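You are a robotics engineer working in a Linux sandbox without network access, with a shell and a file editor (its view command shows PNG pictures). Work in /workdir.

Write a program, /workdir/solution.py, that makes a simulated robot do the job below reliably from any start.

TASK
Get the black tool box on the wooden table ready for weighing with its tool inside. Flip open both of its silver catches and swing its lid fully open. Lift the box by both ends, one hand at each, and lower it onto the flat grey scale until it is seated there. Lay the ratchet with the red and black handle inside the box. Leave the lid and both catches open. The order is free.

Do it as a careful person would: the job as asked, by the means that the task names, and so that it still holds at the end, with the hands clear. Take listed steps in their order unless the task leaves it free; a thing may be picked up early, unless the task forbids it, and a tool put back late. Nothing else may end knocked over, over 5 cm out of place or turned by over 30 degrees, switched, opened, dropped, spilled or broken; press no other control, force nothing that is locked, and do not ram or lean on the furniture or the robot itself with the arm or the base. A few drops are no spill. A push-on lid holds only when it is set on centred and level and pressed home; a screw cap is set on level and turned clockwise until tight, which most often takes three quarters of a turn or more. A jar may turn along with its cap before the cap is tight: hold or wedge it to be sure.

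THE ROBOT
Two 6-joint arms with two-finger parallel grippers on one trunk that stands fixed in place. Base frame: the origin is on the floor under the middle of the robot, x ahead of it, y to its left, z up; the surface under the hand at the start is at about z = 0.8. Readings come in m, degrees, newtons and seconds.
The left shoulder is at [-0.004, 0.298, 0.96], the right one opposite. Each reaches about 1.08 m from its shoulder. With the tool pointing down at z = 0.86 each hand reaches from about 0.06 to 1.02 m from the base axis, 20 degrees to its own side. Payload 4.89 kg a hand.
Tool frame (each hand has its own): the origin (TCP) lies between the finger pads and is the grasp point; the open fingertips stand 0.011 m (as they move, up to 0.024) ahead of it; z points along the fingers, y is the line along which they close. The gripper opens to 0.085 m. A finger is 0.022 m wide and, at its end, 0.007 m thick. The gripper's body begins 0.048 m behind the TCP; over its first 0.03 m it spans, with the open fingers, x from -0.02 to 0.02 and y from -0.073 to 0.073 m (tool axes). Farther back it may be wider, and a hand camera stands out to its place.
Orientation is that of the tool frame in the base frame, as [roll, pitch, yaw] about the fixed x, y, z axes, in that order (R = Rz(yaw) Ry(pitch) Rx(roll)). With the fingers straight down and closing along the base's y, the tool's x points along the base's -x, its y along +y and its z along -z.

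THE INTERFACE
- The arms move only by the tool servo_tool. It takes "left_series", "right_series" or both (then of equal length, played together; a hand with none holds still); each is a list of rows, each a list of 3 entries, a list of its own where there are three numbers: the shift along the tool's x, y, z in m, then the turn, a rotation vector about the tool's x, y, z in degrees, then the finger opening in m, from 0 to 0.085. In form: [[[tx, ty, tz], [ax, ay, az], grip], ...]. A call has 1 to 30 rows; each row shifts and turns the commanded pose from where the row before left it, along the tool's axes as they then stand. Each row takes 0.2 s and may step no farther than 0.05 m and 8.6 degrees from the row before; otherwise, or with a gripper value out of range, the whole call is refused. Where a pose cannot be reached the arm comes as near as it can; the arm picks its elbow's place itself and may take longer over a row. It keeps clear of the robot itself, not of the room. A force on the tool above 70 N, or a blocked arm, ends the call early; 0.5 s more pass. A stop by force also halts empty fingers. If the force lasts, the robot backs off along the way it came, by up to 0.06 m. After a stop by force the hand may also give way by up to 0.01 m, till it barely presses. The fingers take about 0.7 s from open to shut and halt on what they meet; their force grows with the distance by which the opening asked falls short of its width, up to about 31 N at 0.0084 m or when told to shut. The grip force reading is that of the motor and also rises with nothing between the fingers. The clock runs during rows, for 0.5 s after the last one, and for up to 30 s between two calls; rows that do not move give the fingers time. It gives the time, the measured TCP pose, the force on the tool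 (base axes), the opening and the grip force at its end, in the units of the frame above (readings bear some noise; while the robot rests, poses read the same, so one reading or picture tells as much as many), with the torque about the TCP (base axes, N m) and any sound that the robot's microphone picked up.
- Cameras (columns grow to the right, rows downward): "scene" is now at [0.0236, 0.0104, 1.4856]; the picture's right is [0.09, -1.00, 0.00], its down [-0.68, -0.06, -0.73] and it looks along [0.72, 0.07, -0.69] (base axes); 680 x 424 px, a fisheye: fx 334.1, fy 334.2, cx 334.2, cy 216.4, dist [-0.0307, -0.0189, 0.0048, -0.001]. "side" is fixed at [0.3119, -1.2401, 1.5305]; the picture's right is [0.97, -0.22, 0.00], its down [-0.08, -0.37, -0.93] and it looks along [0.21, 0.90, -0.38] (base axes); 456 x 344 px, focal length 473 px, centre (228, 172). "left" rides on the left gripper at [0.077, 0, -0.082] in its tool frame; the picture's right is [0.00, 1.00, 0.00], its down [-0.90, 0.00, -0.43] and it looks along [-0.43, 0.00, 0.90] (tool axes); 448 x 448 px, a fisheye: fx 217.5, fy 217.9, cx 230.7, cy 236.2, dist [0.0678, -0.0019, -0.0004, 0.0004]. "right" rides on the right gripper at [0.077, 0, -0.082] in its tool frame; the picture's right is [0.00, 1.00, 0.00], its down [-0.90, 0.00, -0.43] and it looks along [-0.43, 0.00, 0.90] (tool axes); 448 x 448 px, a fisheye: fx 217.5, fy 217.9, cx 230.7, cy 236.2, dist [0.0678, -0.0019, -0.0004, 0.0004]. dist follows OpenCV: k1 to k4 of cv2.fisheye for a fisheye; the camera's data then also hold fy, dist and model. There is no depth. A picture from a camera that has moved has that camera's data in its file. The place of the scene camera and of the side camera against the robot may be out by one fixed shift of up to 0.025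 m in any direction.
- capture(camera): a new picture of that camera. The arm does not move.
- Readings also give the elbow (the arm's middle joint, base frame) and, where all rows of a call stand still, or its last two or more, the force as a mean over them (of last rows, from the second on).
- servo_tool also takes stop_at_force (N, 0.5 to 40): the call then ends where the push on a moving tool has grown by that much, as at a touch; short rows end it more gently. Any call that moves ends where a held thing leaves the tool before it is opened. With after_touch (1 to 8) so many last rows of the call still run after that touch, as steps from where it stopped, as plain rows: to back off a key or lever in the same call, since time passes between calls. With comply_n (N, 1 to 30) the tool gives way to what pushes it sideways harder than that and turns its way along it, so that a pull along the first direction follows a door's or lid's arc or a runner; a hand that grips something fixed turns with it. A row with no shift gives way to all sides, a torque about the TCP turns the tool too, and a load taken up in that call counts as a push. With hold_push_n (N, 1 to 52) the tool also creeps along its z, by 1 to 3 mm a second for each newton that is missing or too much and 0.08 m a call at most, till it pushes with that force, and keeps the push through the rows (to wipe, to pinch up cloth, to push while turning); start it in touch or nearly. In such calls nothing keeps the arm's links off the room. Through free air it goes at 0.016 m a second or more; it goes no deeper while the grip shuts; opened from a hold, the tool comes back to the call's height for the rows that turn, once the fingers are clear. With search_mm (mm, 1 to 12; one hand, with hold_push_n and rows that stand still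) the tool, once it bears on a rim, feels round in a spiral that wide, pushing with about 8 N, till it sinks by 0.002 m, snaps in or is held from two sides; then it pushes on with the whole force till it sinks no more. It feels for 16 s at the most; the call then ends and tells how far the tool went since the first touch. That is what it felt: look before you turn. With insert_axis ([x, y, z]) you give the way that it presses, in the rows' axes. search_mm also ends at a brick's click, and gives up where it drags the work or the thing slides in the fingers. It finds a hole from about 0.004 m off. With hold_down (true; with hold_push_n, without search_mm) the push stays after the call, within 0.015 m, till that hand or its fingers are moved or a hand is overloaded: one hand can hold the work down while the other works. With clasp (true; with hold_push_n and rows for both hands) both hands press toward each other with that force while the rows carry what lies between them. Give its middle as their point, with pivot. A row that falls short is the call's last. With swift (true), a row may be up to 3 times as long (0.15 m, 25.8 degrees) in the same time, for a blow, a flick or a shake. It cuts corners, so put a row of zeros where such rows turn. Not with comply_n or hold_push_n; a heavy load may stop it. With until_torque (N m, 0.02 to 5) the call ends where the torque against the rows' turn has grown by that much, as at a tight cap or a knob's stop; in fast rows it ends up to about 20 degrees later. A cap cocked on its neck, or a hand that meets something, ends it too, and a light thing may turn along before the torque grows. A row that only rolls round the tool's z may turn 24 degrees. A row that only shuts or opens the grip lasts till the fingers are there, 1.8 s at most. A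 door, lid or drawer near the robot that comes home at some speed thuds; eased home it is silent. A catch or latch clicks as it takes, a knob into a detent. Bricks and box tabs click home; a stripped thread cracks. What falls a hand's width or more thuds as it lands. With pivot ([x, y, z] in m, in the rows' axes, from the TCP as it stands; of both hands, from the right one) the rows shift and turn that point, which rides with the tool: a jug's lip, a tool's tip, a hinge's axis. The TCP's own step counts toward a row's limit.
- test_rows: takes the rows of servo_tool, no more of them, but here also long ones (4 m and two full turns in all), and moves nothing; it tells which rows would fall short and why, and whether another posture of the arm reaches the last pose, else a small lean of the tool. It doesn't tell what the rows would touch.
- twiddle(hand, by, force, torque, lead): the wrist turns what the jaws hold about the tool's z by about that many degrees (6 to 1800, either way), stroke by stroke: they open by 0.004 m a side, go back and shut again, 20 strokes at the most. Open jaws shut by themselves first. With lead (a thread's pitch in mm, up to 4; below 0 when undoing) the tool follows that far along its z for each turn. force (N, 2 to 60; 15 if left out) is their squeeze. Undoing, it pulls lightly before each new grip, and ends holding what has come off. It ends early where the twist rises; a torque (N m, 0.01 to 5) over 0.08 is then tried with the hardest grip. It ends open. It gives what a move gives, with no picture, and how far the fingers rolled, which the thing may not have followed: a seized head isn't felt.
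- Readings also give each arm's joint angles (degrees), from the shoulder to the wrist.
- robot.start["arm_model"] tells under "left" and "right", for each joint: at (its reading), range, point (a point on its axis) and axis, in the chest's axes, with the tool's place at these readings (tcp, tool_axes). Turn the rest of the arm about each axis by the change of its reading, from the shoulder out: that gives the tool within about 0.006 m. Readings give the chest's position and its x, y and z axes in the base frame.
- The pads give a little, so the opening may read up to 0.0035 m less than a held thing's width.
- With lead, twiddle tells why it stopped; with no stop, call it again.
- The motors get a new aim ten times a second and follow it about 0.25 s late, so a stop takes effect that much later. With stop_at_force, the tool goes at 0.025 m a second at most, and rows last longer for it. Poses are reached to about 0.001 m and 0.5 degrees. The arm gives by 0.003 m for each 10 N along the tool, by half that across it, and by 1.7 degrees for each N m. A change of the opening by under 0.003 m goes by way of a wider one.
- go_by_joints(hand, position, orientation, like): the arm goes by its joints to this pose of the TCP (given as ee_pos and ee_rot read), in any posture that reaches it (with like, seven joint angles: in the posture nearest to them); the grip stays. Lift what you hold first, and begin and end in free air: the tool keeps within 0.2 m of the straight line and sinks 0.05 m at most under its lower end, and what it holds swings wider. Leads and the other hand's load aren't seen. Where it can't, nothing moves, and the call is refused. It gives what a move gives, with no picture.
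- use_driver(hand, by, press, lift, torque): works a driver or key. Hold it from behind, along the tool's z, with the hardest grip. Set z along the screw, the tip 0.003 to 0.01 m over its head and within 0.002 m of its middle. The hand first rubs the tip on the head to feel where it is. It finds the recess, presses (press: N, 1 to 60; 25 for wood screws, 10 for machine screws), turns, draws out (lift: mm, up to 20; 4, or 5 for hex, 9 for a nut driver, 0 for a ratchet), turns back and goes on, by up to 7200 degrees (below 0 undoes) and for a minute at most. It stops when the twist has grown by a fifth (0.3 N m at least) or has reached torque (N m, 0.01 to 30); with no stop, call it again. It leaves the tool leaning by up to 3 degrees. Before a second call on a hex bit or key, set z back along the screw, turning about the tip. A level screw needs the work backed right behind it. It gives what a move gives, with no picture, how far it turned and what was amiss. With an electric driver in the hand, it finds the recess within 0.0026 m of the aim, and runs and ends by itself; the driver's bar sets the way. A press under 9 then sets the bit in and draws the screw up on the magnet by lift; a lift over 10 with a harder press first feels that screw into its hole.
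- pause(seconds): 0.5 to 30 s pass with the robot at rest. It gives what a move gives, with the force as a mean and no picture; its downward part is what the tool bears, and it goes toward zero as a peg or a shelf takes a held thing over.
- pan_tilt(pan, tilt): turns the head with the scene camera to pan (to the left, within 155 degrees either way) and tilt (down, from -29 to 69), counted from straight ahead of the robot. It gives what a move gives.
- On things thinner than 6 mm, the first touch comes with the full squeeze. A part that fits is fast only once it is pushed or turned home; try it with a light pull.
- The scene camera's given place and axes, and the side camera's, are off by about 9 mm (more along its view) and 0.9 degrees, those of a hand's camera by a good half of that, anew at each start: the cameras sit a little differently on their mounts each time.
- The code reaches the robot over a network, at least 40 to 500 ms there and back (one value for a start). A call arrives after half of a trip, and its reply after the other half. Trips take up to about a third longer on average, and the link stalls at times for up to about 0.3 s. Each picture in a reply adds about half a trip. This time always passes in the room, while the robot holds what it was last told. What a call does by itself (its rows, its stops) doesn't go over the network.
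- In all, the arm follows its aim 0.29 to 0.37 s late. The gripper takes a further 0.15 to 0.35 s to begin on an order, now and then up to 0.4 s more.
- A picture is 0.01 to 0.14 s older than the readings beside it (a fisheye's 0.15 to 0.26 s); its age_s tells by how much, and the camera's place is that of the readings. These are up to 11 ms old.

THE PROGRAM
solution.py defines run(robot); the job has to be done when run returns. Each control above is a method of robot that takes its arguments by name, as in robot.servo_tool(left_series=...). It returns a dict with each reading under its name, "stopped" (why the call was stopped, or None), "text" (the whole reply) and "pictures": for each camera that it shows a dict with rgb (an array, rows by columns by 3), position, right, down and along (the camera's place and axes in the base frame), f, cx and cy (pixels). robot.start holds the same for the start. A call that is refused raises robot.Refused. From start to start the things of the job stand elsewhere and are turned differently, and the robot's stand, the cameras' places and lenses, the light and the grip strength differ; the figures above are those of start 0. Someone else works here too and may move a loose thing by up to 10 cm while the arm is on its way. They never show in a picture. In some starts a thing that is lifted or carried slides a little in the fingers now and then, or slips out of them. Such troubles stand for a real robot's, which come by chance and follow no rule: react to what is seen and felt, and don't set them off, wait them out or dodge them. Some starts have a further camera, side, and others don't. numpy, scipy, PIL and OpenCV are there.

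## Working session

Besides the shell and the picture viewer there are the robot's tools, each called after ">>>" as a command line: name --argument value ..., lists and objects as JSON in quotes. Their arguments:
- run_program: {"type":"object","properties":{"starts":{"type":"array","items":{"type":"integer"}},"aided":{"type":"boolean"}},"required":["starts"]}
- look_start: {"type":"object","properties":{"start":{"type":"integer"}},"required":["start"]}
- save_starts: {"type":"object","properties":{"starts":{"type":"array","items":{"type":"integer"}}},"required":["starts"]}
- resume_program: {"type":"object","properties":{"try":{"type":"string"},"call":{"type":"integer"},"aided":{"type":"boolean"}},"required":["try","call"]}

Start 0 reads:
clock: 0.0
left_ee_pos: [0.3738, 0.1036, 1.2796]
left_ee_rot: [180.0, 0.0, -180.0]
left_contact_force: [-0.3, 0.5, -0.5]
left_wrist_torque: [0.01, 0.0, -0.03]
left_width: 0.085
left_gripper_force: 0.1
left_joint angles: [27.7, -5.6, 0.0, 74.9, 69.3, 90.0, 27.7]
left_elbow: [0.018, 0.4324, 1.3848]
right_ee_pos: [0.4366, -0.186, 1.2597]
right_ee_rot: [180.0, 0.1, 180.0]
right_contact_force: [-1.3, -0.5, -0.3]
right_wrist_torque: [0.01, 0.01, 0.01]
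right_width: 0.0852
right_gripper_force: 0.0
right_joint angles: [14.3, -6.9, 0.0, 79.1, 72.3, 90.0, 14.3]
right_elbow: [0.0082, -0.4261, 1.3827]
chest position: [0.0, -0.0001, 0.9599]
chest axes: [[1.0, -0.0002, 0.0], [0.0002, 1.0, 0.0], [0.0, 0.0, 1.0]]
head pan, tilt: [5.4, 43.3]
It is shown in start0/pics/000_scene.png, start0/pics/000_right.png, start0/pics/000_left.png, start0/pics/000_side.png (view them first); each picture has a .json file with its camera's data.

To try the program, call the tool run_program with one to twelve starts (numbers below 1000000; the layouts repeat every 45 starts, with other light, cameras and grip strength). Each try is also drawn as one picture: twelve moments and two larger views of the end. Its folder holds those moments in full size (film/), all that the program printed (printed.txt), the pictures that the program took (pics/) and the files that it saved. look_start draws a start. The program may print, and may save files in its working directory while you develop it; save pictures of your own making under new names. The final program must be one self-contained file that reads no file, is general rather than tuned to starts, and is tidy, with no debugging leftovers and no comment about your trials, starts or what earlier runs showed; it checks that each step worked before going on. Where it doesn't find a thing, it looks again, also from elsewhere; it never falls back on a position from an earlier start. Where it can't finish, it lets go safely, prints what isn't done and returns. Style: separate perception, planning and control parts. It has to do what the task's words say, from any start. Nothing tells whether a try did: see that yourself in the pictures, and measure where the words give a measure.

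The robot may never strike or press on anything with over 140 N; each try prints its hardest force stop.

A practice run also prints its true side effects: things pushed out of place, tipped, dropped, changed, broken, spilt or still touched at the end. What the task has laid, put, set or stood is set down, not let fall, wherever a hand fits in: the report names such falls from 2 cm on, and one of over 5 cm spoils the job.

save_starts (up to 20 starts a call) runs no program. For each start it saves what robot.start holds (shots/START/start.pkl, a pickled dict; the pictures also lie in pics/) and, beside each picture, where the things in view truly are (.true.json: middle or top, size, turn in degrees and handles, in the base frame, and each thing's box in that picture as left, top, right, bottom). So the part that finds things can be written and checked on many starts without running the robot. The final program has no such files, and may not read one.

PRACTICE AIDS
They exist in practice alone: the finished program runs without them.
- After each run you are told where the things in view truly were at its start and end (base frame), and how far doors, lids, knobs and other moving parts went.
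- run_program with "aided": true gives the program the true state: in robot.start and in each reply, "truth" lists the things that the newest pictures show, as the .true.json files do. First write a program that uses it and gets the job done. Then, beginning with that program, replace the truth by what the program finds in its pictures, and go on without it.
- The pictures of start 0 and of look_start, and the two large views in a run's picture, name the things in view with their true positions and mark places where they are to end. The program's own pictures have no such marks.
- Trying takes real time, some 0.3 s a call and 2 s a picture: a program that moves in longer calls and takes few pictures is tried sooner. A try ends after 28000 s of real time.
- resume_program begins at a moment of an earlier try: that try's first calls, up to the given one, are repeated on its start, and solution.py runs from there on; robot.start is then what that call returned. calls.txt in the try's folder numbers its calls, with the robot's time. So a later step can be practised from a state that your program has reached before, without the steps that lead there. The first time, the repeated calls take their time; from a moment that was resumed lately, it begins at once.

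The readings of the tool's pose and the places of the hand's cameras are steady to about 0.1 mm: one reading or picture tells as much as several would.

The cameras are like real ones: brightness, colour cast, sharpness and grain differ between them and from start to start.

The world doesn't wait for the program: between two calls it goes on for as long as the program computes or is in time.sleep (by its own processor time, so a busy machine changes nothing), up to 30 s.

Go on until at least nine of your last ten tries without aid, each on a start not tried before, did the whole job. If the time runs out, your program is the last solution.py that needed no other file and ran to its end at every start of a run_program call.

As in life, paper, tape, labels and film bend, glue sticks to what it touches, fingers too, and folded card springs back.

```bash
cd /workdir; ls -laR . | head -50; cat start0/pics/*.json; nproc; free -g; python3 -c "import cv2, numpy, scipy, sys; print(cv2.__version__, numpy.__version__, scipy.__version__, sys.version)"; pip list 2>/dev/null
```

```text
.:
total 16
drwxr-xr-x  4 agent agent 4096 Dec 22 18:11 .
drwxr-xr-x 22 root  root  4096 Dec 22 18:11 ..
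drwxr-xr-x  2 agent agent 4096 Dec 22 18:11 pics
drwxr-xr-x  3 agent agent 4096 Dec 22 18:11 start0

./pics:
total 8
drwxr-xr-x 2 agent agent 4096 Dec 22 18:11 .
drwxr-xr-x 4 agent agent 4096 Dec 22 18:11 ..

./start0:
total 12
drwxr-xr-x 3 agent agent 4096 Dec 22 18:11 .
drwxr-xr-x 4 agent agent 4096 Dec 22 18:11 ..
drwxr-xr-x 2 agent agent 4096 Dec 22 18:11 pics

./start0/pics:
total 1092
drwxr-xr-x 2 agent agent   4096 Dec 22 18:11 .
drwxr-xr-x 3 agent agent   4096 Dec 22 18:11 ..
-rw-r--r-- 1 agent agent    270 Jan  1  1970 000_left.json
-rw-r--r-- 1 agent agent 236562 Jan  1  1970 000_left.png
-rw-r--r-- 1 agent agent    271 Jan  1  1970 000_right.json
-rw-r--r-- 1 agent agent 234233 Jan  1  1970 000_right.png
-rw-r--r-- 1 agent agent    275 Jan  1  1970 000_scene.json
-rw-r--r-- 1 agent agent 408476 Jan  1  1970 000_scene.png
-rw-r--r-- 1 agent agent    198 Jan  1  1970 000_side.json
-rw-r--r-- 1 agent agent 207567 Jan  1  1970 000_side.png
{"position": [0.2973, 0.1035, 1.361], "right": [0.0005, 1.0, 0.002], "down": [0.9028, -0.0013, 0.4302], "along": [0.4302, 0.0017, -0.9028], "f": 217.5, "cx": 230.7, "cy": 236.2, "fy": 217.9, "dist": [0.0678, -0.0019, -0.0004, 0.0004], "model": "fisheye", "age_s": 0.182}{"position": [0.3595, -0.1862, 1.3416], "right": [0.0005, 1.0, 0.0019], "down": [0.902, -0.0013, 0.4316], "along": [0.4316, 0.0015, -0.902], "f": 217.5, "cx": 230.7, "cy": 236.2, "fy": 217.9, "dist": [0.0678, -0.0019, -0.0004, 0.0004], "model": "fisheye", "age_s": 0.192}{"position": [0.0236, 0.0104, 1.4856], "right": [0.0943, -0.9955, 0.0], "down": [-0.6831, -0.0647, -0.7275], "along": [0.7243, 0.0686, -0.6861], "f": 334.1, "cx": 334.2, "cy": 216.4, "fy": 334.2, "dist": [-0.0307, -0.0189, 0.0048, -0.001], "model": "fisheye", "age_s": 0.257}{"position": [0.3119, -1.2401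, 1.5305], "right": [0.9746, -0.2239, 0.0], "down": [-0.084, -0.3658, -0.9269], "along": [0.2075, 0.9034, -0.3753], "f": 472.6, "cx": 228.0, "cy": 172.0, "age_s": 0.041}2
               total        used        free      shared  buff/cache   available
Mem:               3           0           3           0           0           3
Swap:              0           0           0
4.12.0 2.3.5 1.16.1 3.13.15 (main, Aug  5 2026, 12:25:43) [GCC 15.3.0]
```

View /workdir/start0/pics/000_scene.png

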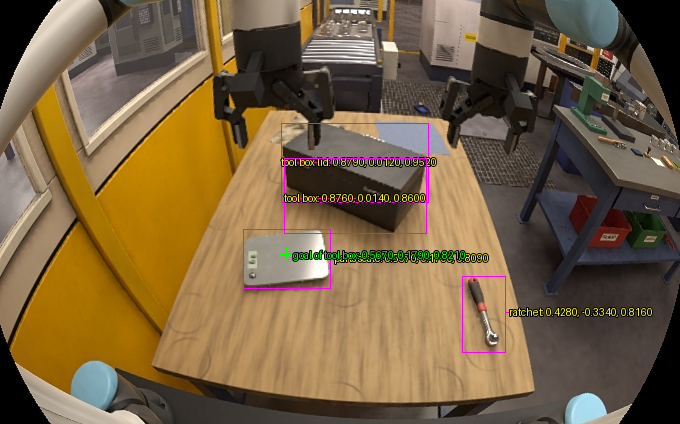

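View /workdir/start0/pics/000_right.png

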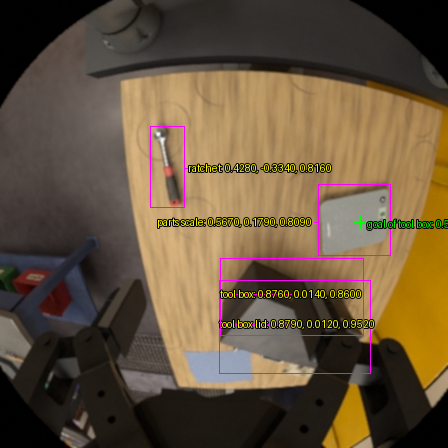

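View /workdir/start0/pics/000_left.png

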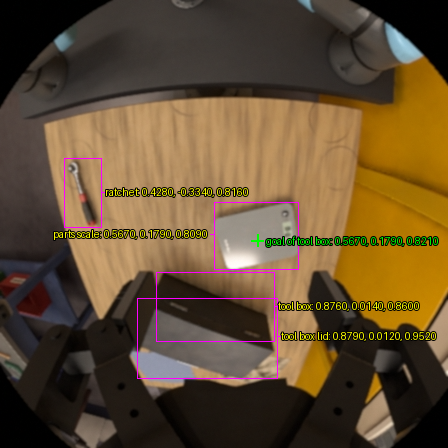

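View /workdir/start0/pics/000_side.png

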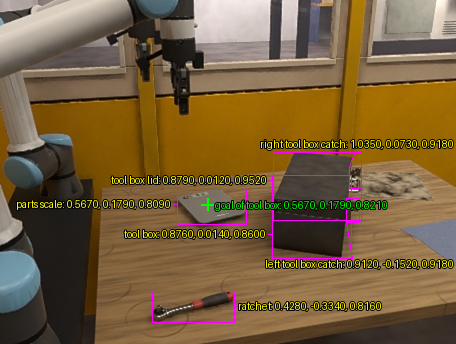

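>>> save_starts --starts '[0,1,2,3,4,5,6,7,8,9,10,11,12,13,14,15,16,17,18,19]'

```text
shots/0: start.pkl, pics/000_scene.true.json, pics/000_right.true.json, pics/000_left.true.json, pics/000_side.true.json
shots/1: start.pkl, pics/000_scene.true.json, pics/000_right.true.json, pics/000_left.true.json, pics/000_side.true.json
shots/2: start.pkl, pics/000_scene.true.json, pics/000_right.true.json, pics/000_left.true.json, pics/000_side.true.json
shots/3: start.pkl, pics/000_scene.true.json, pics/000_right.true.json, pics/000_left.true.json, pics/000_side.true.json
shots/4: start.pkl, pics/000_scene.true.json, pics/000_right.true.json, pics/000_left.true.json, pics/000_side.true.json
shots/5: start.pkl, pics/000_scene.true.json, pics/000_right.true.json, pics/000_left.true.json, pics/000_side.true.json
shots/6: start.pkl, pics/000_scene.true.json, pics/000_right.true.json, pics/000_left.true.json, pics/000_side.true.json
shots/7: start.pkl, pics/000_scene.true.json, pics/000_right.true.json, pics/000_left.true.json, pics/000_side.true.json
shots/8: start.pkl, pics/000_scene.true.json, pics/000_right.true.json, pics/000_left.true.json, pics/000_side.true.json
shots/9: start.pkl, pics/000_scene.true.json, pics/000_right.true.json, pics/000_left.true.json, pics/000_side.true.json
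shots/10: start.pkl, pics/000_scene.true.json, pics/000_right.true.json, pics/000_left.true.json, pics/000_side.true.json
shots/11: start.pkl, pics/000_scene.true.json, pics/000_right.true.json, pics/000_left.true.json, pics/000_side.true.json
shots/12: start.pkl, pics/000_scene.true.json, pics/000_right.true.json, pics/000_left.true.json, pics/000_side.true.json
shots/13: start.pkl, pics/000_scene.true.json, pics/000_right.true.json, pics/000_left.true.json, pics/000_side.true.json
shots/14: start.pkl, pics/000_scene.true.json, pics/000_right.true.json, pics/000_left.true.json, pics/000_side.true.json
shots/15: start.pkl, pics/000_scene.true.json, pics/000_right.true.json, pics/000_left.true.json, pics/000_side.true.json
shots/16: start.pkl, pics/000_scene.true.json, pics/000_right.true.json, pics/000_left.true.json, pics/000_side.true.json
shots/17: start.pkl, pics/000_scene.true.json, pics/000_right.true.json, pics/000_left.true.json, pics/000_side.true.json
shots/18: start.pkl, pics/000_scene.true.json, pics/000_right.true.json, pics/000_left.true.json, pics/000_side.true.json
shots/19: start.pkl, pics/000_scene.true.json, pics/000_right.true.json, pics/000_left.true.json, pics/000_side.true.json
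```

```bash
cd /workdir; ls shots/0 shots/0/pics; for f in shots/0/pics/*.true.json; do echo $f; cat $f; echo; done; python3 -c "
import pickle
d=pickle.load(open('shots/0/start.pkl','rb'))
for k,v in d.items():
    if k=='pictures':
        for c,p in v.items(): print(c,{a:(b if a!='rgb' else b.shape) for a,b in p.items()})
    else: print(k,':',v)
"
```

```text
shots/0:
pics
start.pkl

shots/0/pics:
000_left.json
000_left.png
000_left.true.json
000_right.json
000_right.png
000_right.true.json
000_scene.json
000_scene.png
000_scene.true.json
000_side.json
000_side.png
000_side.true.json
shots/0/pics/000_left.true.json
{"time_s": 0.0, "things": [{"name": "left tool box catch", "centre": [0.912, -0.152, 0.918], "handles": [[0.921, -0.163, 0.934]], "moves": "turns", "axis": [0.88, -0.48, 0.0], "pivot": [0.908, -0.14, 0.891], "now": 0.0, "shut_open": [0.0, 80.0]}, {"name": "right tool box catch", "centre": [1.035, 0.073, 0.918], "handles": [[1.049, 0.072, 0.934]], "moves": "turns", "axis": [-0.88, 0.48, 0.0], "pivot": [1.023, 0.07, 0.891], "now": 0.0, "shut_open": [0.0, 80.0]}, {"name": "tool box lid", "centre": [0.879, 0.012, 0.952], "handles": [[0.988, -0.047, 0.941]], "moves": "turns", "axis": [-0.48, -0.88, 0.0], "pivot": [0.786, 0.063, 0.921], "now": -0.0, "shut_open": [0.0, 105.0], "box": [137, 298, 277, 378]}, {"name": "tool box", "centre": [0.876, 0.014, 0.86], "size": [0.2, 0.4, 0.12], "yaw": 151.0, "tilt": 0, "foot_top_z": [0.8, 0.92], "box": [156, 272, 274, 341]}, {"name": "parts scale", "centre": [0.567, 0.179, 0.809], "size": [0.17, 0.22, 0.018], "yaw": -166.0, "tilt": 0, "foot_top_z": [0.8, 0.818], "box": [214, 202, 298, 269]}, {"name": "ratchet", "centre": [0.428, -0.334, 0.816], "size": [0.199, 0.034, 0.032], "yaw": -172.0, "tilt": 0, "foot_top_z": [0.8, 0.832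], "handles": [[0.48, -0.327, 0.812]], "box": [64, 158, 101, 227]}]}
shots/0/pics/000_right.true.json
{"time_s": 0.0, "things": [{"name": "left tool box catch", "centre": [0.912, -0.152, 0.918], "handles": [[0.921, -0.163, 0.934]], "moves": "turns", "axis": [0.88, -0.48, 0.0], "pivot": [0.908, -0.14, 0.891], "now": 0.0, "shut_open": [0.0, 80.0]}, {"name": "right tool box catch", "centre": [1.035, 0.073, 0.918], "handles": [[1.049, 0.072, 0.934]], "moves": "turns", "axis": [-0.88, 0.48, 0.0], "pivot": [1.023, 0.07, 0.891], "now": 0.0, "shut_open": [0.0, 80.0]}, {"name": "tool box lid", "centre": [0.879, 0.012, 0.952], "handles": [[0.988, -0.047, 0.941]], "moves": "turns", "axis": [-0.48, -0.88, 0.0], "pivot": [0.786, 0.063, 0.921], "now": -0.0, "shut_open": [0.0, 105.0], "box": [219, 280, 370, 373]}, {"name": "tool box", "centre": [0.876, 0.014, 0.86], "size": [0.2, 0.4, 0.12], "yaw": 151.0, "tilt": 0, "foot_top_z": [0.8, 0.92], "box": [220, 258, 363, 335]}, {"name": "parts scale", "centre": [0.567, 0.179, 0.809], "size": [0.17, 0.22, 0.018], "yaw": -166.0, "tilt": 0, "foot_top_z": [0.8, 0.818], "box": [318, 184, 390, 255]}, {"name": "ratchet", "centre": [0.428, -0.334, 0.816], "size": [0.199, 0.034, 0.032], "yaw": -172.0, "tilt": 0, "foot_top_z": [0.8, 0.832], "handles": [[0.48, -0.327, 0.812]], "box": [150, 126, 184, 207]}]}
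shots/0/pics/000_scene.true.json
{"time_s": 0.0, "things": [{"name": "left tool box catch", "centre": [0.912, -0.152, 0.918], "handles": [[0.921, -0.163, 0.934]], "moves": "turns", "axis": [0.88, -0.48, 0.0], "pivot": [0.908, -0.14, 0.891], "now": 0.0, "shut_open": [0.0, 80.0]}, {"name": "right tool box catch", "centre": [1.035, 0.073, 0.918], "handles": [[1.049, 0.072, 0.934]], "moves": "turns", "axis": [-0.88, 0.48, 0.0], "pivot": [1.023, 0.07, 0.891], "now": 0.0, "shut_open": [0.0, 80.0]}, {"name": "tool box lid", "centre": [0.879, 0.012, 0.952], "handles": [[0.988, -0.047, 0.941]], "moves": "turns", "axis": [-0.48, -0.88, 0.0], "pivot": [0.786, 0.063, 0.921], "now": -0.0, "shut_open": [0.0, 105.0], "box": [281, 123, 428, 202]}, {"name": "tool box", "centre": [0.876, 0.014, 0.86], "size": [0.2, 0.4, 0.12], "yaw": 151.0, "tilt": 0, "foot_top_z": [0.8, 0.92], "box": [284, 158, 426, 233]}, {"name": "parts scale", "centre": [0.567, 0.179, 0.809], "size": [0.17, 0.22, 0.018], "yaw": -166.0, "tilt": 0, "foot_top_z": [0.8, 0.818], "box": [243, 229, 330, 288]}, {"name": "ratchet", "centre": [0.428, -0.334, 0.816], "size": [0.199, 0.034, 0.032], "yaw": -172.0, "tilt": 0, "foot_top_z": [0.8, 0.832], "handles": [[0.48, -0.327, 0.812]], "box": [462, 276, 505, 352]}]}
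shots/0/pics/000_side.true.json
{"time_s": 0.0, "things": [{"name": "left tool box catch", "centre": [0.912, -0.152, 0.918], "handles": [[0.921, -0.163, 0.934]], "moves": "turns", "axis": [0.88, -0.48, 0.0], "pivot": [0.908, -0.14, 0.891], "now": 0.0, "shut_open": [0.0, 80.0], "box": [346, 198, 359, 222]}, {"name": "right tool box catch", "centre": [1.035, 0.073, 0.918], "handles": [[1.049, 0.072, 0.934]], "moves": "turns", "axis": [-0.88, 0.48, 0.0], "pivot": [1.023, 0.07, 0.891], "now": 0.0, "shut_open": [0.0, 80.0], "box": [349, 167, 361, 188]}, {"name": "tool box lid", "centre": [0.879, 0.012, 0.952], "handles": [[0.988, -0.047, 0.941]], "moves": "turns", "axis": [-0.48, -0.88, 0.0], "pivot": [0.786, 0.063, 0.921], "now": -0.0, "shut_open": [0.0, 105.0], "box": [273, 152, 361, 220]}, {"name": "tool box", "centre": [0.876, 0.014, 0.86], "size": [0.2, 0.4, 0.12], "yaw": 151.0, "tilt": 0, "foot_top_z": [0.8, 0.92], "box": [272, 175, 351, 258]}, {"name": "parts scale", "centre": [0.567, 0.179, 0.809], "size": [0.17, 0.22, 0.018], "yaw": -166.0, "tilt": 0, "foot_top_z": [0.8, 0.818], "box": [177, 189, 246, 224]}, {"name": "ratchet", "centre": [0.428, -0.334, 0.816], "size": [0.199, 0.034, 0.032], "yaw": -172.0, "tilt": 0, "foot_top_z": [0.8, 0.832], "handles": [[0.48, -0.327, 0.812]], "box": [152, 291, 234, 322]}]}
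stopped : None
text : clock: 0.0
left_ee_pos: [0.3738, 0.1036, 1.2796]
left_ee_rot: [180.0, 0.0, -180.0]
left_contact_force: [-0.3, 0.5, -0.5]
left_wrist_torque: [0.01, 0.0, -0.03]
left_width: 0.085
left_gripper_force: 0.1
left_joint angles: [27.7, -5.6, 0.0, 74.9, 69.3, 90.0, 27.7]
left_elbow: [0.018, 0.4324, 1.3848]
right_ee_pos: [0.4366, -0.186, 1.2597]
right_ee_rot: [180.0, 0.1, 180.0]
right_contact_force: [-1.3, -0.5, -0.3]
right_wrist_torque: [0.01, 0.01, 0.01]
right_width: 0.0852
right_gripper_force: 0.0
right_joint angles: [14.3, -6.9, 0.0, 79.1, 72.3, 90.0, 14.3]
right_elbow: [0.0082, -0.4261, 1.3827]
chest position: [0.0, -0.0001, 0.9599]
chest axes: [[1.0, -0.0002, 0.0], [0.0002, 1.0, 0.0], [0.0, 0.0, 1.0]]
head pan, tilt: [5.4, 43.3]
clock : 0.0
left_ee_pos : [0.3738, 0.1036, 1.2796]
left_ee_rot : [180.0, 0.0, -180.0]
left_contact_force : [-0.3, 0.5, -0.5]
left_wrist_torque : [0.01, 0.0, -0.03]
left_width : 0.085
left_gripper_force : 0.1
left_joint angles : [27.7, -5.6, 0.0, 74.9, 69.3, 90.0, 27.7]
left_elbow : [0.018, 0.4324, 1.3848]
right_ee_pos : [0.4366, -0.186, 1.2597]
right_ee_rot : [180.0, 0.1, 180.0]
right_contact_force : [-1.3, -0.5, -0.3]
right_wrist_torque : [0.01, 0.01, 0.01]
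right_width : 0.0852
right_gripper_force : 0.0
right_joint angles : [14.3, -6.9, 0.0, 79.1, 72.3, 90.0, 14.3]
right_elbow : [0.0082, -0.4261, 1.3827]
chest position : [0.0, -0.0001, 0.9599]
chest axes : [[1.0, -0.0002, 0.0], [0.0002, 1.0, 0.0], [0.0, 0.0, 1.0]]
head pan, tilt : [5.4, 43.3]
scene {'position': array([0.0236, 0.0104, 1.4856]), 'right': array([ 0.0943, -0.9955,  0.    ]), 'down': array([-0.6831, -0.0647, -0.7275]), 'along': array([ 0.7243,  0.0686, -0.6861]), 'f': 334.1, 'cx': 334.2, 'cy': 216.4, 'fy': 334.2, 'dist': array([-0.0307, -0.0189,  0.0048, -0.001 ]), 'model': 'fisheye', 'age_s': 0.257, 'rgb': (424, 680, 3)}
right {'position': array([ 0.3595, -0.1862,  1.3416]), 'right': array([5.0e-04, 1.0e+00, 1.9e-03]), 'down': array([ 0.902 , -0.0013,  0.4316]), 'along': array([ 0.4316,  0.0015, -0.902 ]), 'f': 217.5, 'cx': 230.7, 'cy': 236.2, 'fy': 217.9, 'dist': array([ 0.0678, -0.0019, -0.0004,  0.0004]), 'model': 'fisheye', 'age_s': 0.192, 'rgb': (448, 448, 3)}
left {'position': array([0.2973, 0.1035, 1.361 ]), 'right': array([5.e-04, 1.e+00, 2.e-03]), 'down': array([ 0.9028, -0.0013,  0.4302]), 'along': array([ 0.4302,  0.0017, -0.9028]), 'f': 217.5, 'cx': 230.7, 'cy': 236.2, 'fy': 217.9, 'dist': array([ 0.0678, -0.0019, -0.0004,  0.0004]), 'model': 'fisheye', 'age_s': 0.182, 'rgb': (448, 448, 3)}
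side {'position': array([ 0.3119, -1.2401,  1.5305]), 'right': array([ 0.9746, -0.2239,  0.    ]), 'down': array([-0.084 , -0.3658, -0.9269]), 'along': array([ 0.2075,  0.9034, -0.3753]), 'f': 472.6, 'cx': 228.0, 'cy': 172.0, 'age_s': 0.041, 'rgb': (344, 456, 3)}
arm_model : {'left': {'at': [27.72, -5.6, 0.0, 74.86, 69.26, 90.0, 27.71], 'range': [[-170.0, 170.0], [-95.0, 112.0], [0.0, 0.0], [2.0, 164.0], [-66.0, 273.0], [-170.0, 170.0], [-175.0, 175.0]], 'point': [[0.06, 0.42, 0.0], [-0.0042, 0.2978, 0.0], [-0.0042, 0.2978, 0.0], [0.0201, 0.4331, 0.423], [0.3446, 0.2625, 0.5618], [0.2855, 0.1501, 0.5618], [0.374, 0.1036, 0.4618]], 'axis': [[0.0, 0.0, -1.0], [0.4652, 0.8852, 0.0], [0.0, 0.0, 0.0], [0.4652, 0.8852, 0.0], [-0.4652, -0.8852, 0.0], [0.8852, -0.4652, 0.0], [0.0, 0.0001, 1.0]], 'slides': [False, False, False, False, False, False, False], 'tcp': [0.374, 0.1036, 0.3197], 'tool_axes': [[-1.0, 0.0002, 0.0], [0.0002, 1.0, -0.0001], [0.0, -0.0001, -1.0]]}, 'right': {'at': [14.28, -6.88, 0.0, 79.09, 72.29, 90.02, 14.28], 'range': [[-170.0, 170.0], [-95.0, 112.0], [0.0, 0.0], [2.0, 164.0], [-66.0, 273.0], [-170.0, 170.0], [-175.0, 175.0]], 'point': [[0.06, -0.42, 0.0], [0.026, -0.2863, 0.0], [0.026, -0.2863, 0.0], [0.0089, -0.4258, 0.4219], [0.3706, -0.3337, 0.5417], [0.3393, -0.2106, 0.5417], [0.4364, -0.186, 0.4419]], 'axis': [[0.0, 0.0, 1.0], [-0.2467, 0.9691, 0.0], [0.0, 0.0, 0.0], [-0.2467, 0.9691, 0.0], [0.2467, -0.9691, 0.0], [-0.9691, -0.2467, -0.0015], [0.0015, 0.0001, -1.0]], 'slides': [False, False, False, False, False, False, False], 'tcp': [0.4366, -0.1859, 0.2998], 'tool_axes': [[-1.0, 0.0, -0.0015], [0.0, 1.0, 0.0001], [0.0015, 0.0001, -1.0]]}}
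```

>>> save_starts --starts '[20,21,22,23,24,25,26,27,28,29,30,31,32,33,34,35,36,37,38,39]'

```text
shots/20: start.pkl, pics/000_scene.true.json, pics/000_right.true.json, pics/000_left.true.json, pics/000_side.true.json
shots/21: start.pkl, pics/000_scene.true.json, pics/000_right.true.json, pics/000_left.true.json, pics/000_side.true.json
shots/22: start.pkl, pics/000_scene.true.json, pics/000_right.true.json, pics/000_left.true.json, pics/000_side.true.json
shots/23: start.pkl, pics/000_scene.true.json, pics/000_right.true.json, pics/000_left.true.json, pics/000_side.true.json
shots/24: start.pkl, pics/000_scene.true.json, pics/000_right.true.json, pics/000_left.true.json, pics/000_side.true.json
shots/25: start.pkl, pics/000_scene.true.json, pics/000_right.true.json, pics/000_left.true.json, pics/000_side.true.json
shots/26: start.pkl, pics/000_scene.true.json, pics/000_right.true.json, pics/000_left.true.json, pics/000_side.true.json
shots/27: start.pkl, pics/000_scene.true.json, pics/000_right.true.json, pics/000_left.true.json, pics/000_side.true.json
shots/28: start.pkl, pics/000_scene.true.json, pics/000_right.true.json, pics/000_left.true.json, pics/000_side.true.json
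shots/29: start.pkl, pics/000_scene.true.json, pics/000_right.true.json, pics/000_left.true.json, pics/000_side.true.json
shots/30: start.pkl, pics/000_scene.true.json, pics/000_right.true.json, pics/000_left.true.json, pics/000_side.true.json
shots/31: start.pkl, pics/000_scene.true.json, pics/000_right.true.json, pics/000_left.true.json, pics/000_side.true.json
shots/32: start.pkl, pics/000_scene.true.json, pics/000_right.true.json, pics/000_left.true.json, pics/000_side.true.json
shots/33: start.pkl, pics/000_scene.true.json, pics/000_right.true.json, pics/000_left.true.json, pics/000_side.true.json
shots/34: start.pkl, pics/000_scene.true.json, pics/000_right.true.json, pics/000_left.true.json, pics/000_side.true.json
shots/35: start.pkl, pics/000_scene.true.json, pics/000_right.true.json, pics/000_left.true.json, pics/000_side.true.json
shots/36: start.pkl, pics/000_scene.true.json, pics/000_right.true.json, pics/000_left.true.json, pics/000_side.true.json
shots/37: start.pkl, pics/000_scene.true.json, pics/000_right.true.json, pics/000_left.true.json, pics/000_side.true.json
shots/38: start.pkl, pics/000_scene.true.json, pics/000_right.true.json, pics/000_left.true.json, pics/000_side.true.json
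shots/39: start.pkl, pics/000_scene.true.json, pics/000_right.true.json, pics/000_left.true.json, pics/000_side.true.json
```

>>> save_starts --starts '[40,41,42,43,44,45,46,47,48,49,50,51,52,53,54,55,56,57,58,59]'

```text
shots/40: start.pkl, pics/000_scene.true.json, pics/000_right.true.json, pics/000_left.true.json, pics/000_side.true.json
shots/41: start.pkl, pics/000_scene.true.json, pics/000_right.true.json, pics/000_left.true.json, pics/000_side.true.json
shots/42: start.pkl, pics/000_scene.true.json, pics/000_right.true.json, pics/000_left.true.json, pics/000_side.true.json
shots/43: start.pkl, pics/000_scene.true.json, pics/000_right.true.json, pics/000_left.true.json, pics/000_side.true.json
shots/44: start.pkl, pics/000_scene.true.json, pics/000_right.true.json, pics/000_left.true.json, pics/000_side.true.json
shots/45: start.pkl, pics/000_scene.true.json, pics/000_right.true.json, pics/000_left.true.json, pics/000_side.true.json
shots/46: start.pkl, pics/000_scene.true.json, pics/000_right.true.json, pics/000_left.true.json, pics/000_side.true.json
shots/47: start.pkl, pics/000_scene.true.json, pics/000_right.true.json, pics/000_left.true.json, pics/000_side.true.json
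shots/48: start.pkl, pics/000_scene.true.json, pics/000_right.true.json, pics/000_left.true.json, pics/000_side.true.json
shots/49: start.pkl, pics/000_scene.true.json, pics/000_right.true.json, pics/000_left.true.json, pics/000_side.true.json
shots/50: start.pkl, pics/000_scene.true.json, pics/000_right.true.json, pics/000_left.true.json, pics/000_side.true.json
shots/51: start.pkl, pics/000_scene.true.json, pics/000_right.true.json, pics/000_left.true.json, pics/000_side.true.json
shots/52: start.pkl, pics/000_scene.true.json, pics/000_right.true.json, pics/000_left.true.json, pics/000_side.true.json
shots/53: start.pkl, pics/000_scene.true.json, pics/000_right.true.json, pics/000_left.true.json, pics/000_side.true.json
shots/54: start.pkl, pics/000_scene.true.json, pics/000_right.true.json, pics/000_left.true.json, pics/000_side.true.json
shots/55: start.pkl, pics/000_scene.true.json, pics/000_right.true.json, pics/000_left.true.json, pics/000_side.true.json
shots/56: start.pkl, pics/000_scene.true.json, pics/000_right.true.json, pics/000_left.true.json, pics/000_side.true.json
shots/57: start.pkl, pics/000_scene.true.json, pics/000_right.true.json, pics/000_left.true.json, pics/000_side.true.json
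shots/58: start.pkl, pics/000_scene.true.json, pics/000_right.true.json, pics/000_left.true.json, pics/000_side.true.json
shots/59: start.pkl, pics/000_scene.true.json, pics/000_right.true.json, pics/000_left.true.json, pics/000_side.true.json
```

```bash
cd /workdir; cat > tr.py <<'E'
import json,glob,pickle
def truth(s):
    T={}
    for f in glob.glob(f'/workdir/shots/{s}/pics/*.true.json'):
        for t in json.load(open(f))['things']:
            T[t['name']]=t
    return T
def start(s): return pickle.load(open(f'/workdir/shots/{s}/start.pkl','rb'))
E
python3 -c "
from tr import *
for s in range(60):
    T=truth(s); d=start(s)
    def f(n):
        t=T.get(n)
        if not t: return 'none'
        return str(t['centre'])+str(t.get('size'))+' %5.0f'%t.get('yaw')
    print(s,'B',f('tool box'),'S',f('parts scale'),'R',f('ratchet'), [k for k in T if k not in ('tool box','parts scale','ratchet','tool box lid','left tool box catch','right tool box catch')], len(d['pictures']), d['chest position'][2])
"
```

```text
0 B [0.876, 0.014, 0.86][0.2, 0.4, 0.12]   151 S [0.567, 0.179, 0.809][0.17, 0.22, 0.018]  -166 R [0.428, -0.334, 0.816][0.199, 0.034, 0.032]  -172 [] 4 0.9599
1 B [0.749, 0.272, 0.86][0.2, 0.4, 0.12]    59 S [0.384, 0.228, 0.809][0.17, 0.22, 0.018]   164 R [0.414, -0.167, 0.816][0.199, 0.034, 0.032]   128 [] 4 0.96
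2 B [0.676, 0.308, 0.86][0.2, 0.4, 0.12]   144 S [0.319, 0.079, 0.809][0.17, 0.22, 0.018]   -63 R [0.568, -0.16, 0.816][0.199, 0.034, 0.032]    51 [] 4 0.96
3 B [0.832, 0.151, 0.86][0.2, 0.4, 0.12]    32 S [0.464, 0.114, 0.809][0.17, 0.22, 0.018]   173 R [0.451, -0.129, 0.816][0.199, 0.034, 0.032]    -2 [] 4 0.96
4 B [0.896, 0.064, 0.86][0.2, 0.4, 0.12]    33 S [0.515, 0.181, 0.809][0.17, 0.22, 0.018]   -85 R [0.532, -0.148, 0.816][0.199, 0.034, 0.032]   -85 [] 4 0.96
5 B [0.741, -0.006, 0.86][0.2, 0.4, 0.12]  -102 S [0.389, 0.183, 0.809][0.17, 0.22, 0.018]   -21 R [0.288, -0.332, 0.816][0.199, 0.034, 0.032]   -60 [] 4 0.96
6 B [0.63, 0.214, 0.86][0.2, 0.4, 0.12]    -4 S [0.33, 0.174, 0.809][0.17, 0.22, 0.018]  -163 R [0.493, -0.175, 0.816][0.199, 0.034, 0.032]   150 [] 4 0.9599
7 B [0.792, 0.124, 0.86][0.2, 0.4, 0.12]     6 S [0.485, 0.414, 0.809][0.17, 0.22, 0.018]     4 R [0.548, 0.09, 0.816][0.199, 0.034, 0.032]   125 [] 4 0.9601
8 B [0.928, -0.173, 0.86][0.2, 0.4, 0.12]    85 S [0.967, 0.176, 0.809][0.17, 0.22, 0.018]   -47 R [0.643, 0.281, 0.816][0.199, 0.034, 0.032]   103 [] 4 0.9602
9 B [0.885, 0.163, 0.86][0.2, 0.4, 0.12]  -162 S [0.598, 0.118, 0.809][0.17, 0.22, 0.018]   -89 R [0.379, -0.325, 0.816][0.199, 0.034, 0.032]   179 [] 4 0.9601
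10 B [0.66, 0.145, 0.86][0.2, 0.4, 0.12]  -177 S [0.307, 0.071, 0.809][0.17, 0.22, 0.018]  -140 R [0.346, -0.166, 0.816][0.199, 0.034, 0.032]   137 [] 4 0.9599
11 B [0.808, 0.242, 0.86][0.2, 0.4, 0.12]   -90 S [0.428, 0.192, 0.809][0.17, 0.22, 0.018]    52 R [0.705, -0.27, 0.816][0.199, 0.034, 0.032]   105 [] 4 0.9599
12 B [0.669, -0.181, 0.86][0.2, 0.4, 0.12]    -6 S [0.34, -0.182, 0.809][0.17, 0.22, 0.018]  -138 R [0.368, -0.37, 0.816][0.199, 0.034, 0.032]  -177 [] 4 0.96
13 B [0.82, 0.103, 0.86][0.2, 0.4, 0.12]  -153 S [0.399, 0.038, 0.809][0.17, 0.22, 0.018]  -154 R [0.435, -0.176, 0.816][0.199, 0.034, 0.032]   -13 [] 4 0.96
14 B [0.944, 0.162, 0.86][0.2, 0.4, 0.12]    19 S [0.662, 0.475, 0.809][0.17, 0.22, 0.018]   171 R [0.457, 0.053, 0.816][0.199, 0.034, 0.032]   -30 [] 4 0.96
15 B [0.953, 0.3, 0.86][0.2, 0.4, 0.12]   177 S [0.639, 0.37, 0.809][0.17, 0.22, 0.018]    65 R [0.555, -0.024, 0.816][0.199, 0.034, 0.032]    74 [] 4 0.9602
16 B [0.863, -0.001, 0.86][0.2, 0.4, 0.12]    -2 S [0.581, -0.102, 0.809][0.17, 0.22, 0.018]  -108 R [0.701, -0.329, 0.816][0.199, 0.034, 0.032]   -95 ['parts scale tare button'] 4 0.9601
17 B [0.915, -0.107, 0.86][0.2, 0.4, 0.12]    76 S [0.934, 0.196, 0.809][0.17, 0.22, 0.018]    16 R [0.665, 0.272, 0.816][0.199, 0.034, 0.032]   -64 [] 4 0.96
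18 B [0.764, -0.165, 0.86][0.2, 0.4, 0.12]   164 S [1.115, -0.296, 0.809][0.17, 0.22, 0.018]  -110 R [0.983, 0.115, 0.816][0.199, 0.034, 0.032]    72 [] 4 0.9601
19 B [0.906, 0.253, 0.86][0.2, 0.4, 0.12]    -2 S [0.56, 0.393, 0.809][0.17, 0.22, 0.018]  -129 R [0.76, -0.204, 0.816][0.199, 0.034, 0.032]   -98 [] 4 0.96
20 B [0.861, 0.124, 0.86][0.2, 0.4, 0.12]    -5 S [0.522, 0.235, 0.809][0.17, 0.22, 0.018]    99 R [0.592, -0.154, 0.816][0.199, 0.034, 0.032]   124 [] 4 0.96
21 B [0.837, 0.093, 0.86][0.2, 0.4, 0.12]  -170 S [0.568, 0.032, 0.809][0.17, 0.22, 0.018]   160 R [0.396, -0.301, 0.816][0.199, 0.034, 0.032]  -158 [] 4 0.9599
22 B [0.889, -0.052, 0.86][0.2, 0.4, 0.12]    12 S [0.594, 0.068, 0.809][0.17, 0.22, 0.018]   -64 R [0.661, -0.315, 0.816][0.199, 0.034, 0.032]   -57 [] 4 0.9599
23 B [0.691, 0.039, 0.86][0.2, 0.4, 0.12]    85 S [0.334, 0.115, 0.809][0.17, 0.22, 0.018]   141 R [0.304, -0.176, 0.816][0.199, 0.034, 0.032]  -180 [] 4 0.9599
24 B [0.862, 0.191, 0.86][0.2, 0.4, 0.12]    -5 S [0.494, 0.271, 0.809][0.17, 0.22, 0.018]    59 R [0.481, -0.225, 0.816][0.199, 0.034, 0.032]    66 [] 4 0.9601
25 B [0.898, 0.304, 0.86][0.2, 0.4, 0.12]    95 S [0.478, 0.28, 0.809][0.17, 0.22, 0.018]   155 R [0.418, -0.243, 0.816][0.199, 0.034, 0.032]   141 [] 4 0.96
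26 B [0.894, 0.164, 0.86][0.2, 0.4, 0.12]    18 S [0.553, 0.244, 0.809][0.17, 0.22, 0.018]   104 R [0.5, -0.169, 0.816][0.199, 0.034, 0.032]    18 [] 4 0.96
27 B [0.854, 0.068, 0.86][0.2, 0.4, 0.12]  -154 S [0.512, 0.332, 0.809][0.17, 0.22, 0.018]   -87 R [0.497, -0.23, 0.816][0.199, 0.034, 0.032]   111 ['parts scale tare button'] 4 0.9602
28 B [0.895, 0.291, 0.86][0.2, 0.4, 0.12]   -29 S [0.494, 0.251, 0.809][0.17, 0.22, 0.018]   174 R [0.493, -0.001, 0.816][0.199, 0.034, 0.032]   177 [] 4 0.9599
29 B [0.718, -0.122, 0.86][0.2, 0.4, 0.12]   -68 S [0.315, 0.023, 0.809][0.17, 0.22, 0.018]    -1 R [0.547, -0.34, 0.816][0.199, 0.034, 0.032]     1 [] 4 0.96
30 B [0.844, 0.25, 0.86][0.2, 0.4, 0.12]    29 S [0.494, 0.066, 0.809][0.17, 0.22, 0.018]    33 R [0.807, -0.158, 0.816][0.199, 0.034, 0.032]  -149 [] 4 0.96
31 B [0.676, 0.172, 0.86][0.2, 0.4, 0.12]     0 S [0.416, 0.079, 0.809][0.17, 0.22, 0.018]   173 R [0.409, -0.338, 0.816][0.199, 0.034, 0.032]  -133 [] 4 0.96
32 B [0.866, 0.035, 0.86][0.2, 0.4, 0.12]   -18 S [0.519, 0.121, 0.809][0.17, 0.22, 0.018]   100 R [0.419, -0.12, 0.816][0.199, 0.034, 0.032]  -138 [] 4 0.9599
33 B [0.815, 0.052, 0.86][0.2, 0.4, 0.12]   161 S [0.383, 0.07, 0.809][0.17, 0.22, 0.018]     8 R [0.58, -0.119, 0.816][0.199, 0.034, 0.032]   -71 [] 4 0.9599
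34 B [0.744, 0.179, 0.86][0.2, 0.4, 0.12]    21 S [0.42, 0.257, 0.809][0.17, 0.22, 0.018]    57 R [0.358, -0.186, 0.816][0.199, 0.034, 0.032]   167 [] 4 0.9602
35 B [0.84, -0.08, 0.86][0.2, 0.4, 0.12]     2 S [0.541, 0.01, 0.809][0.17, 0.22, 0.018]   -69 R [0.621, -0.278, 0.816][0.199, 0.034, 0.032]   -61 [] 4 0.96
36 B [0.756, -0.972, 0.86][0.2, 0.4, 0.12]   -97 S [0.855, -0.623, 0.809][0.17, 0.22, 0.018]    39 R [0.357, -0.585, 0.816][0.199, 0.034, 0.032]    88 [] 4 0.9598
37 B [0.805, 0.086, 0.86][0.2, 0.4, 0.12]    86 S [0.46, 0.19, 0.809][0.17, 0.22, 0.018]   171 R [0.334, -0.006, 0.816][0.199, 0.034, 0.032]  -168 [] 4 0.9601
38 B [0.705, 0.152, 0.86][0.2, 0.4, 0.12]   158 S [0.349, -0.017, 0.809][0.17, 0.22, 0.018]    86 R [0.37, -0.293, 0.816][0.199, 0.034, 0.032]  -150 [] 4 0.9599
39 B [0.755, 0.134, 0.86][0.2, 0.4, 0.12]    13 S [0.457, -0.038, 0.809][0.17, 0.22, 0.018]    99 R [0.313, -0.323, 0.816][0.199, 0.034, 0.032]    42 [] 4 0.9598
40 B [0.729, -0.072, 0.86][0.2, 0.4, 0.12]    27 S [0.386, 0.104, 0.809][0.17, 0.22, 0.018]   128 R [0.353, -0.205, 0.816][0.199, 0.034, 0.032]  -161 [] 4 0.96
41 B [0.71, 0.07, 0.86][0.2, 0.4, 0.12]   114 S [0.302, 0.132, 0.809][0.17, 0.22, 0.018]    39 R [0.557, -0.311, 0.816][0.199, 0.034, 0.032]  -102 [] 4 0.96
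42 B [0.905, 0.278, 0.86][0.2, 0.4, 0.12]   -18 S [0.562, 0.192, 0.809][0.17, 0.22, 0.018]   127 R [0.483, -0.151, 0.816][0.199, 0.034, 0.032]   169 [] 4 0.96
43 B [0.907, 0.296, 0.86][0.2, 0.4, 0.12]    21 S [0.574, 0.42, 0.809][0.17, 0.22, 0.018]     8 R [0.492, -0.206, 0.816][0.199, 0.034, 0.032]    79 [] 4 0.9599
44 B [0.897, 0.232, 0.86][0.2, 0.4, 0.12]   144 S [0.557, 0.001, 0.809][0.17, 0.22, 0.018]   170 R [0.535, -0.254, 0.816][0.199, 0.034, 0.032]   -18 [] 4 0.9599
45 B [0.876, 0.014, 0.86][0.2, 0.4, 0.12]   151 S [0.567, 0.179, 0.809][0.17, 0.22, 0.018]  -166 R [0.428, -0.334, 0.816][0.199, 0.034, 0.032]  -172 [] 4 0.9599
46 B [0.749, 0.272, 0.86][0.2, 0.4, 0.12]    59 S [0.384, 0.228, 0.809][0.17, 0.22, 0.018]   164 R [0.414, -0.167, 0.816][0.199, 0.034, 0.032]   128 [] 4 0.9601
47 B [0.676, 0.308, 0.86][0.2, 0.4, 0.12]   144 S [0.319, 0.079, 0.809][0.17, 0.22, 0.018]   -63 R [0.568, -0.16, 0.816][0.199, 0.034, 0.032]    51 [] 4 0.96
48 B [0.832, 0.151, 0.86][0.2, 0.4, 0.12]    32 S [0.464, 0.114, 0.809][0.17, 0.22, 0.018]   173 R [0.451, -0.129, 0.816][0.199, 0.034, 0.032]    -2 [] 4 0.9599
49 B [0.896, 0.064, 0.86][0.2, 0.4, 0.12]    33 S [0.515, 0.181, 0.809][0.17, 0.22, 0.018]   -85 R [0.532, -0.148, 0.816][0.199, 0.034, 0.032]   -85 [] 4 0.9599
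50 B [0.741, -0.006, 0.86][0.2, 0.4, 0.12]  -102 S [0.389, 0.183, 0.809][0.17, 0.22, 0.018]   -21 R [0.288, -0.332, 0.816][0.199, 0.034, 0.032]   -60 [] 4 0.9598
51 B [0.63, 0.214, 0.86][0.2, 0.4, 0.12]    -4 S [0.33, 0.174, 0.809][0.17, 0.22, 0.018]  -163 R [0.493, -0.175, 0.816][0.199, 0.034, 0.032]   150 [] 4 0.9599
52 B [0.792, 0.124, 0.86][0.2, 0.4, 0.12]     6 S [0.485, 0.414, 0.809][0.17, 0.22, 0.018]     4 R [0.548, 0.09, 0.816][0.199, 0.034, 0.032]   125 [] 4 0.9601
53 B [0.928, -0.173, 0.86][0.2, 0.4, 0.12]    85 S [0.967, 0.176, 0.809][0.17, 0.22, 0.018]   -47 R [0.643, 0.281, 0.816][0.199, 0.034, 0.032]   103 [] 4 0.96
54 B [0.885, 0.163, 0.86][0.2, 0.4, 0.12]  -162 S [0.598, 0.118, 0.809][0.17, 0.22, 0.018]   -89 R [0.379, -0.325, 0.816][0.199, 0.034, 0.032]   179 [] 4 0.9599
55 B [0.66, 0.145, 0.86][0.2, 0.4, 0.12]  -177 S [0.307, 0.071, 0.809][0.17, 0.22, 0.018]  -140 R [0.346, -0.166, 0.816][0.199, 0.034, 0.032]   137 [] 4 0.9601
56 B [0.808, 0.242, 0.86][0.2, 0.4, 0.12]   -90 S [0.428, 0.192, 0.809][0.17, 0.22, 0.018]    52 R [0.705, -0.27, 0.816][0.199, 0.034, 0.032]   105 [] 4 0.9601
57 B [0.669, -0.181, 0.86][0.2, 0.4, 0.12]    -6 S [0.34, -0.182, 0.809][0.17, 0.22, 0.018]  -138 R [0.368, -0.37, 0.816][0.199, 0.034, 0.032]  -177 [] 4 0.9599
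58 B [0.82, 0.103, 0.86][0.2, 0.4, 0.12]  -153 S [0.399, 0.038, 0.809][0.17, 0.22, 0.018]  -154 R [0.435, -0.176, 0.816][0.199, 0.034, 0.032]   -13 [] 4 0.9599
59 B [0.944, 0.162, 0.86][0.2, 0.4, 0.12]    19 S [0.662, 0.475, 0.809][0.17, 0.22, 0.018]   171 R [0.457, 0.053, 0.816][0.199, 0.034, 0.032]   -30 [] 4 0.9599
```

```bash
cd /workdir; python3 -c "
from tr import *
import numpy as np, cv2
for k in range(3):
    ims=[]
    for s in range(k*15,k*15+15):
        im=start(s)['pictures']['scene']['rgb'].copy()
        cv2.putText(im,str(s),(10,40),0,1.2,(0,255,0),2)
        ims.append(cv2.resize(im,(544,339),interpolation=cv2.INTER_AREA))
    M=np.vstack([np.hstack(ims[i*3:i*3+3]) for i in range(5)])
    cv2.imwrite(f'pics/m{k}.png',M[:,:,::-1])
"
```

```text
(no output)
```

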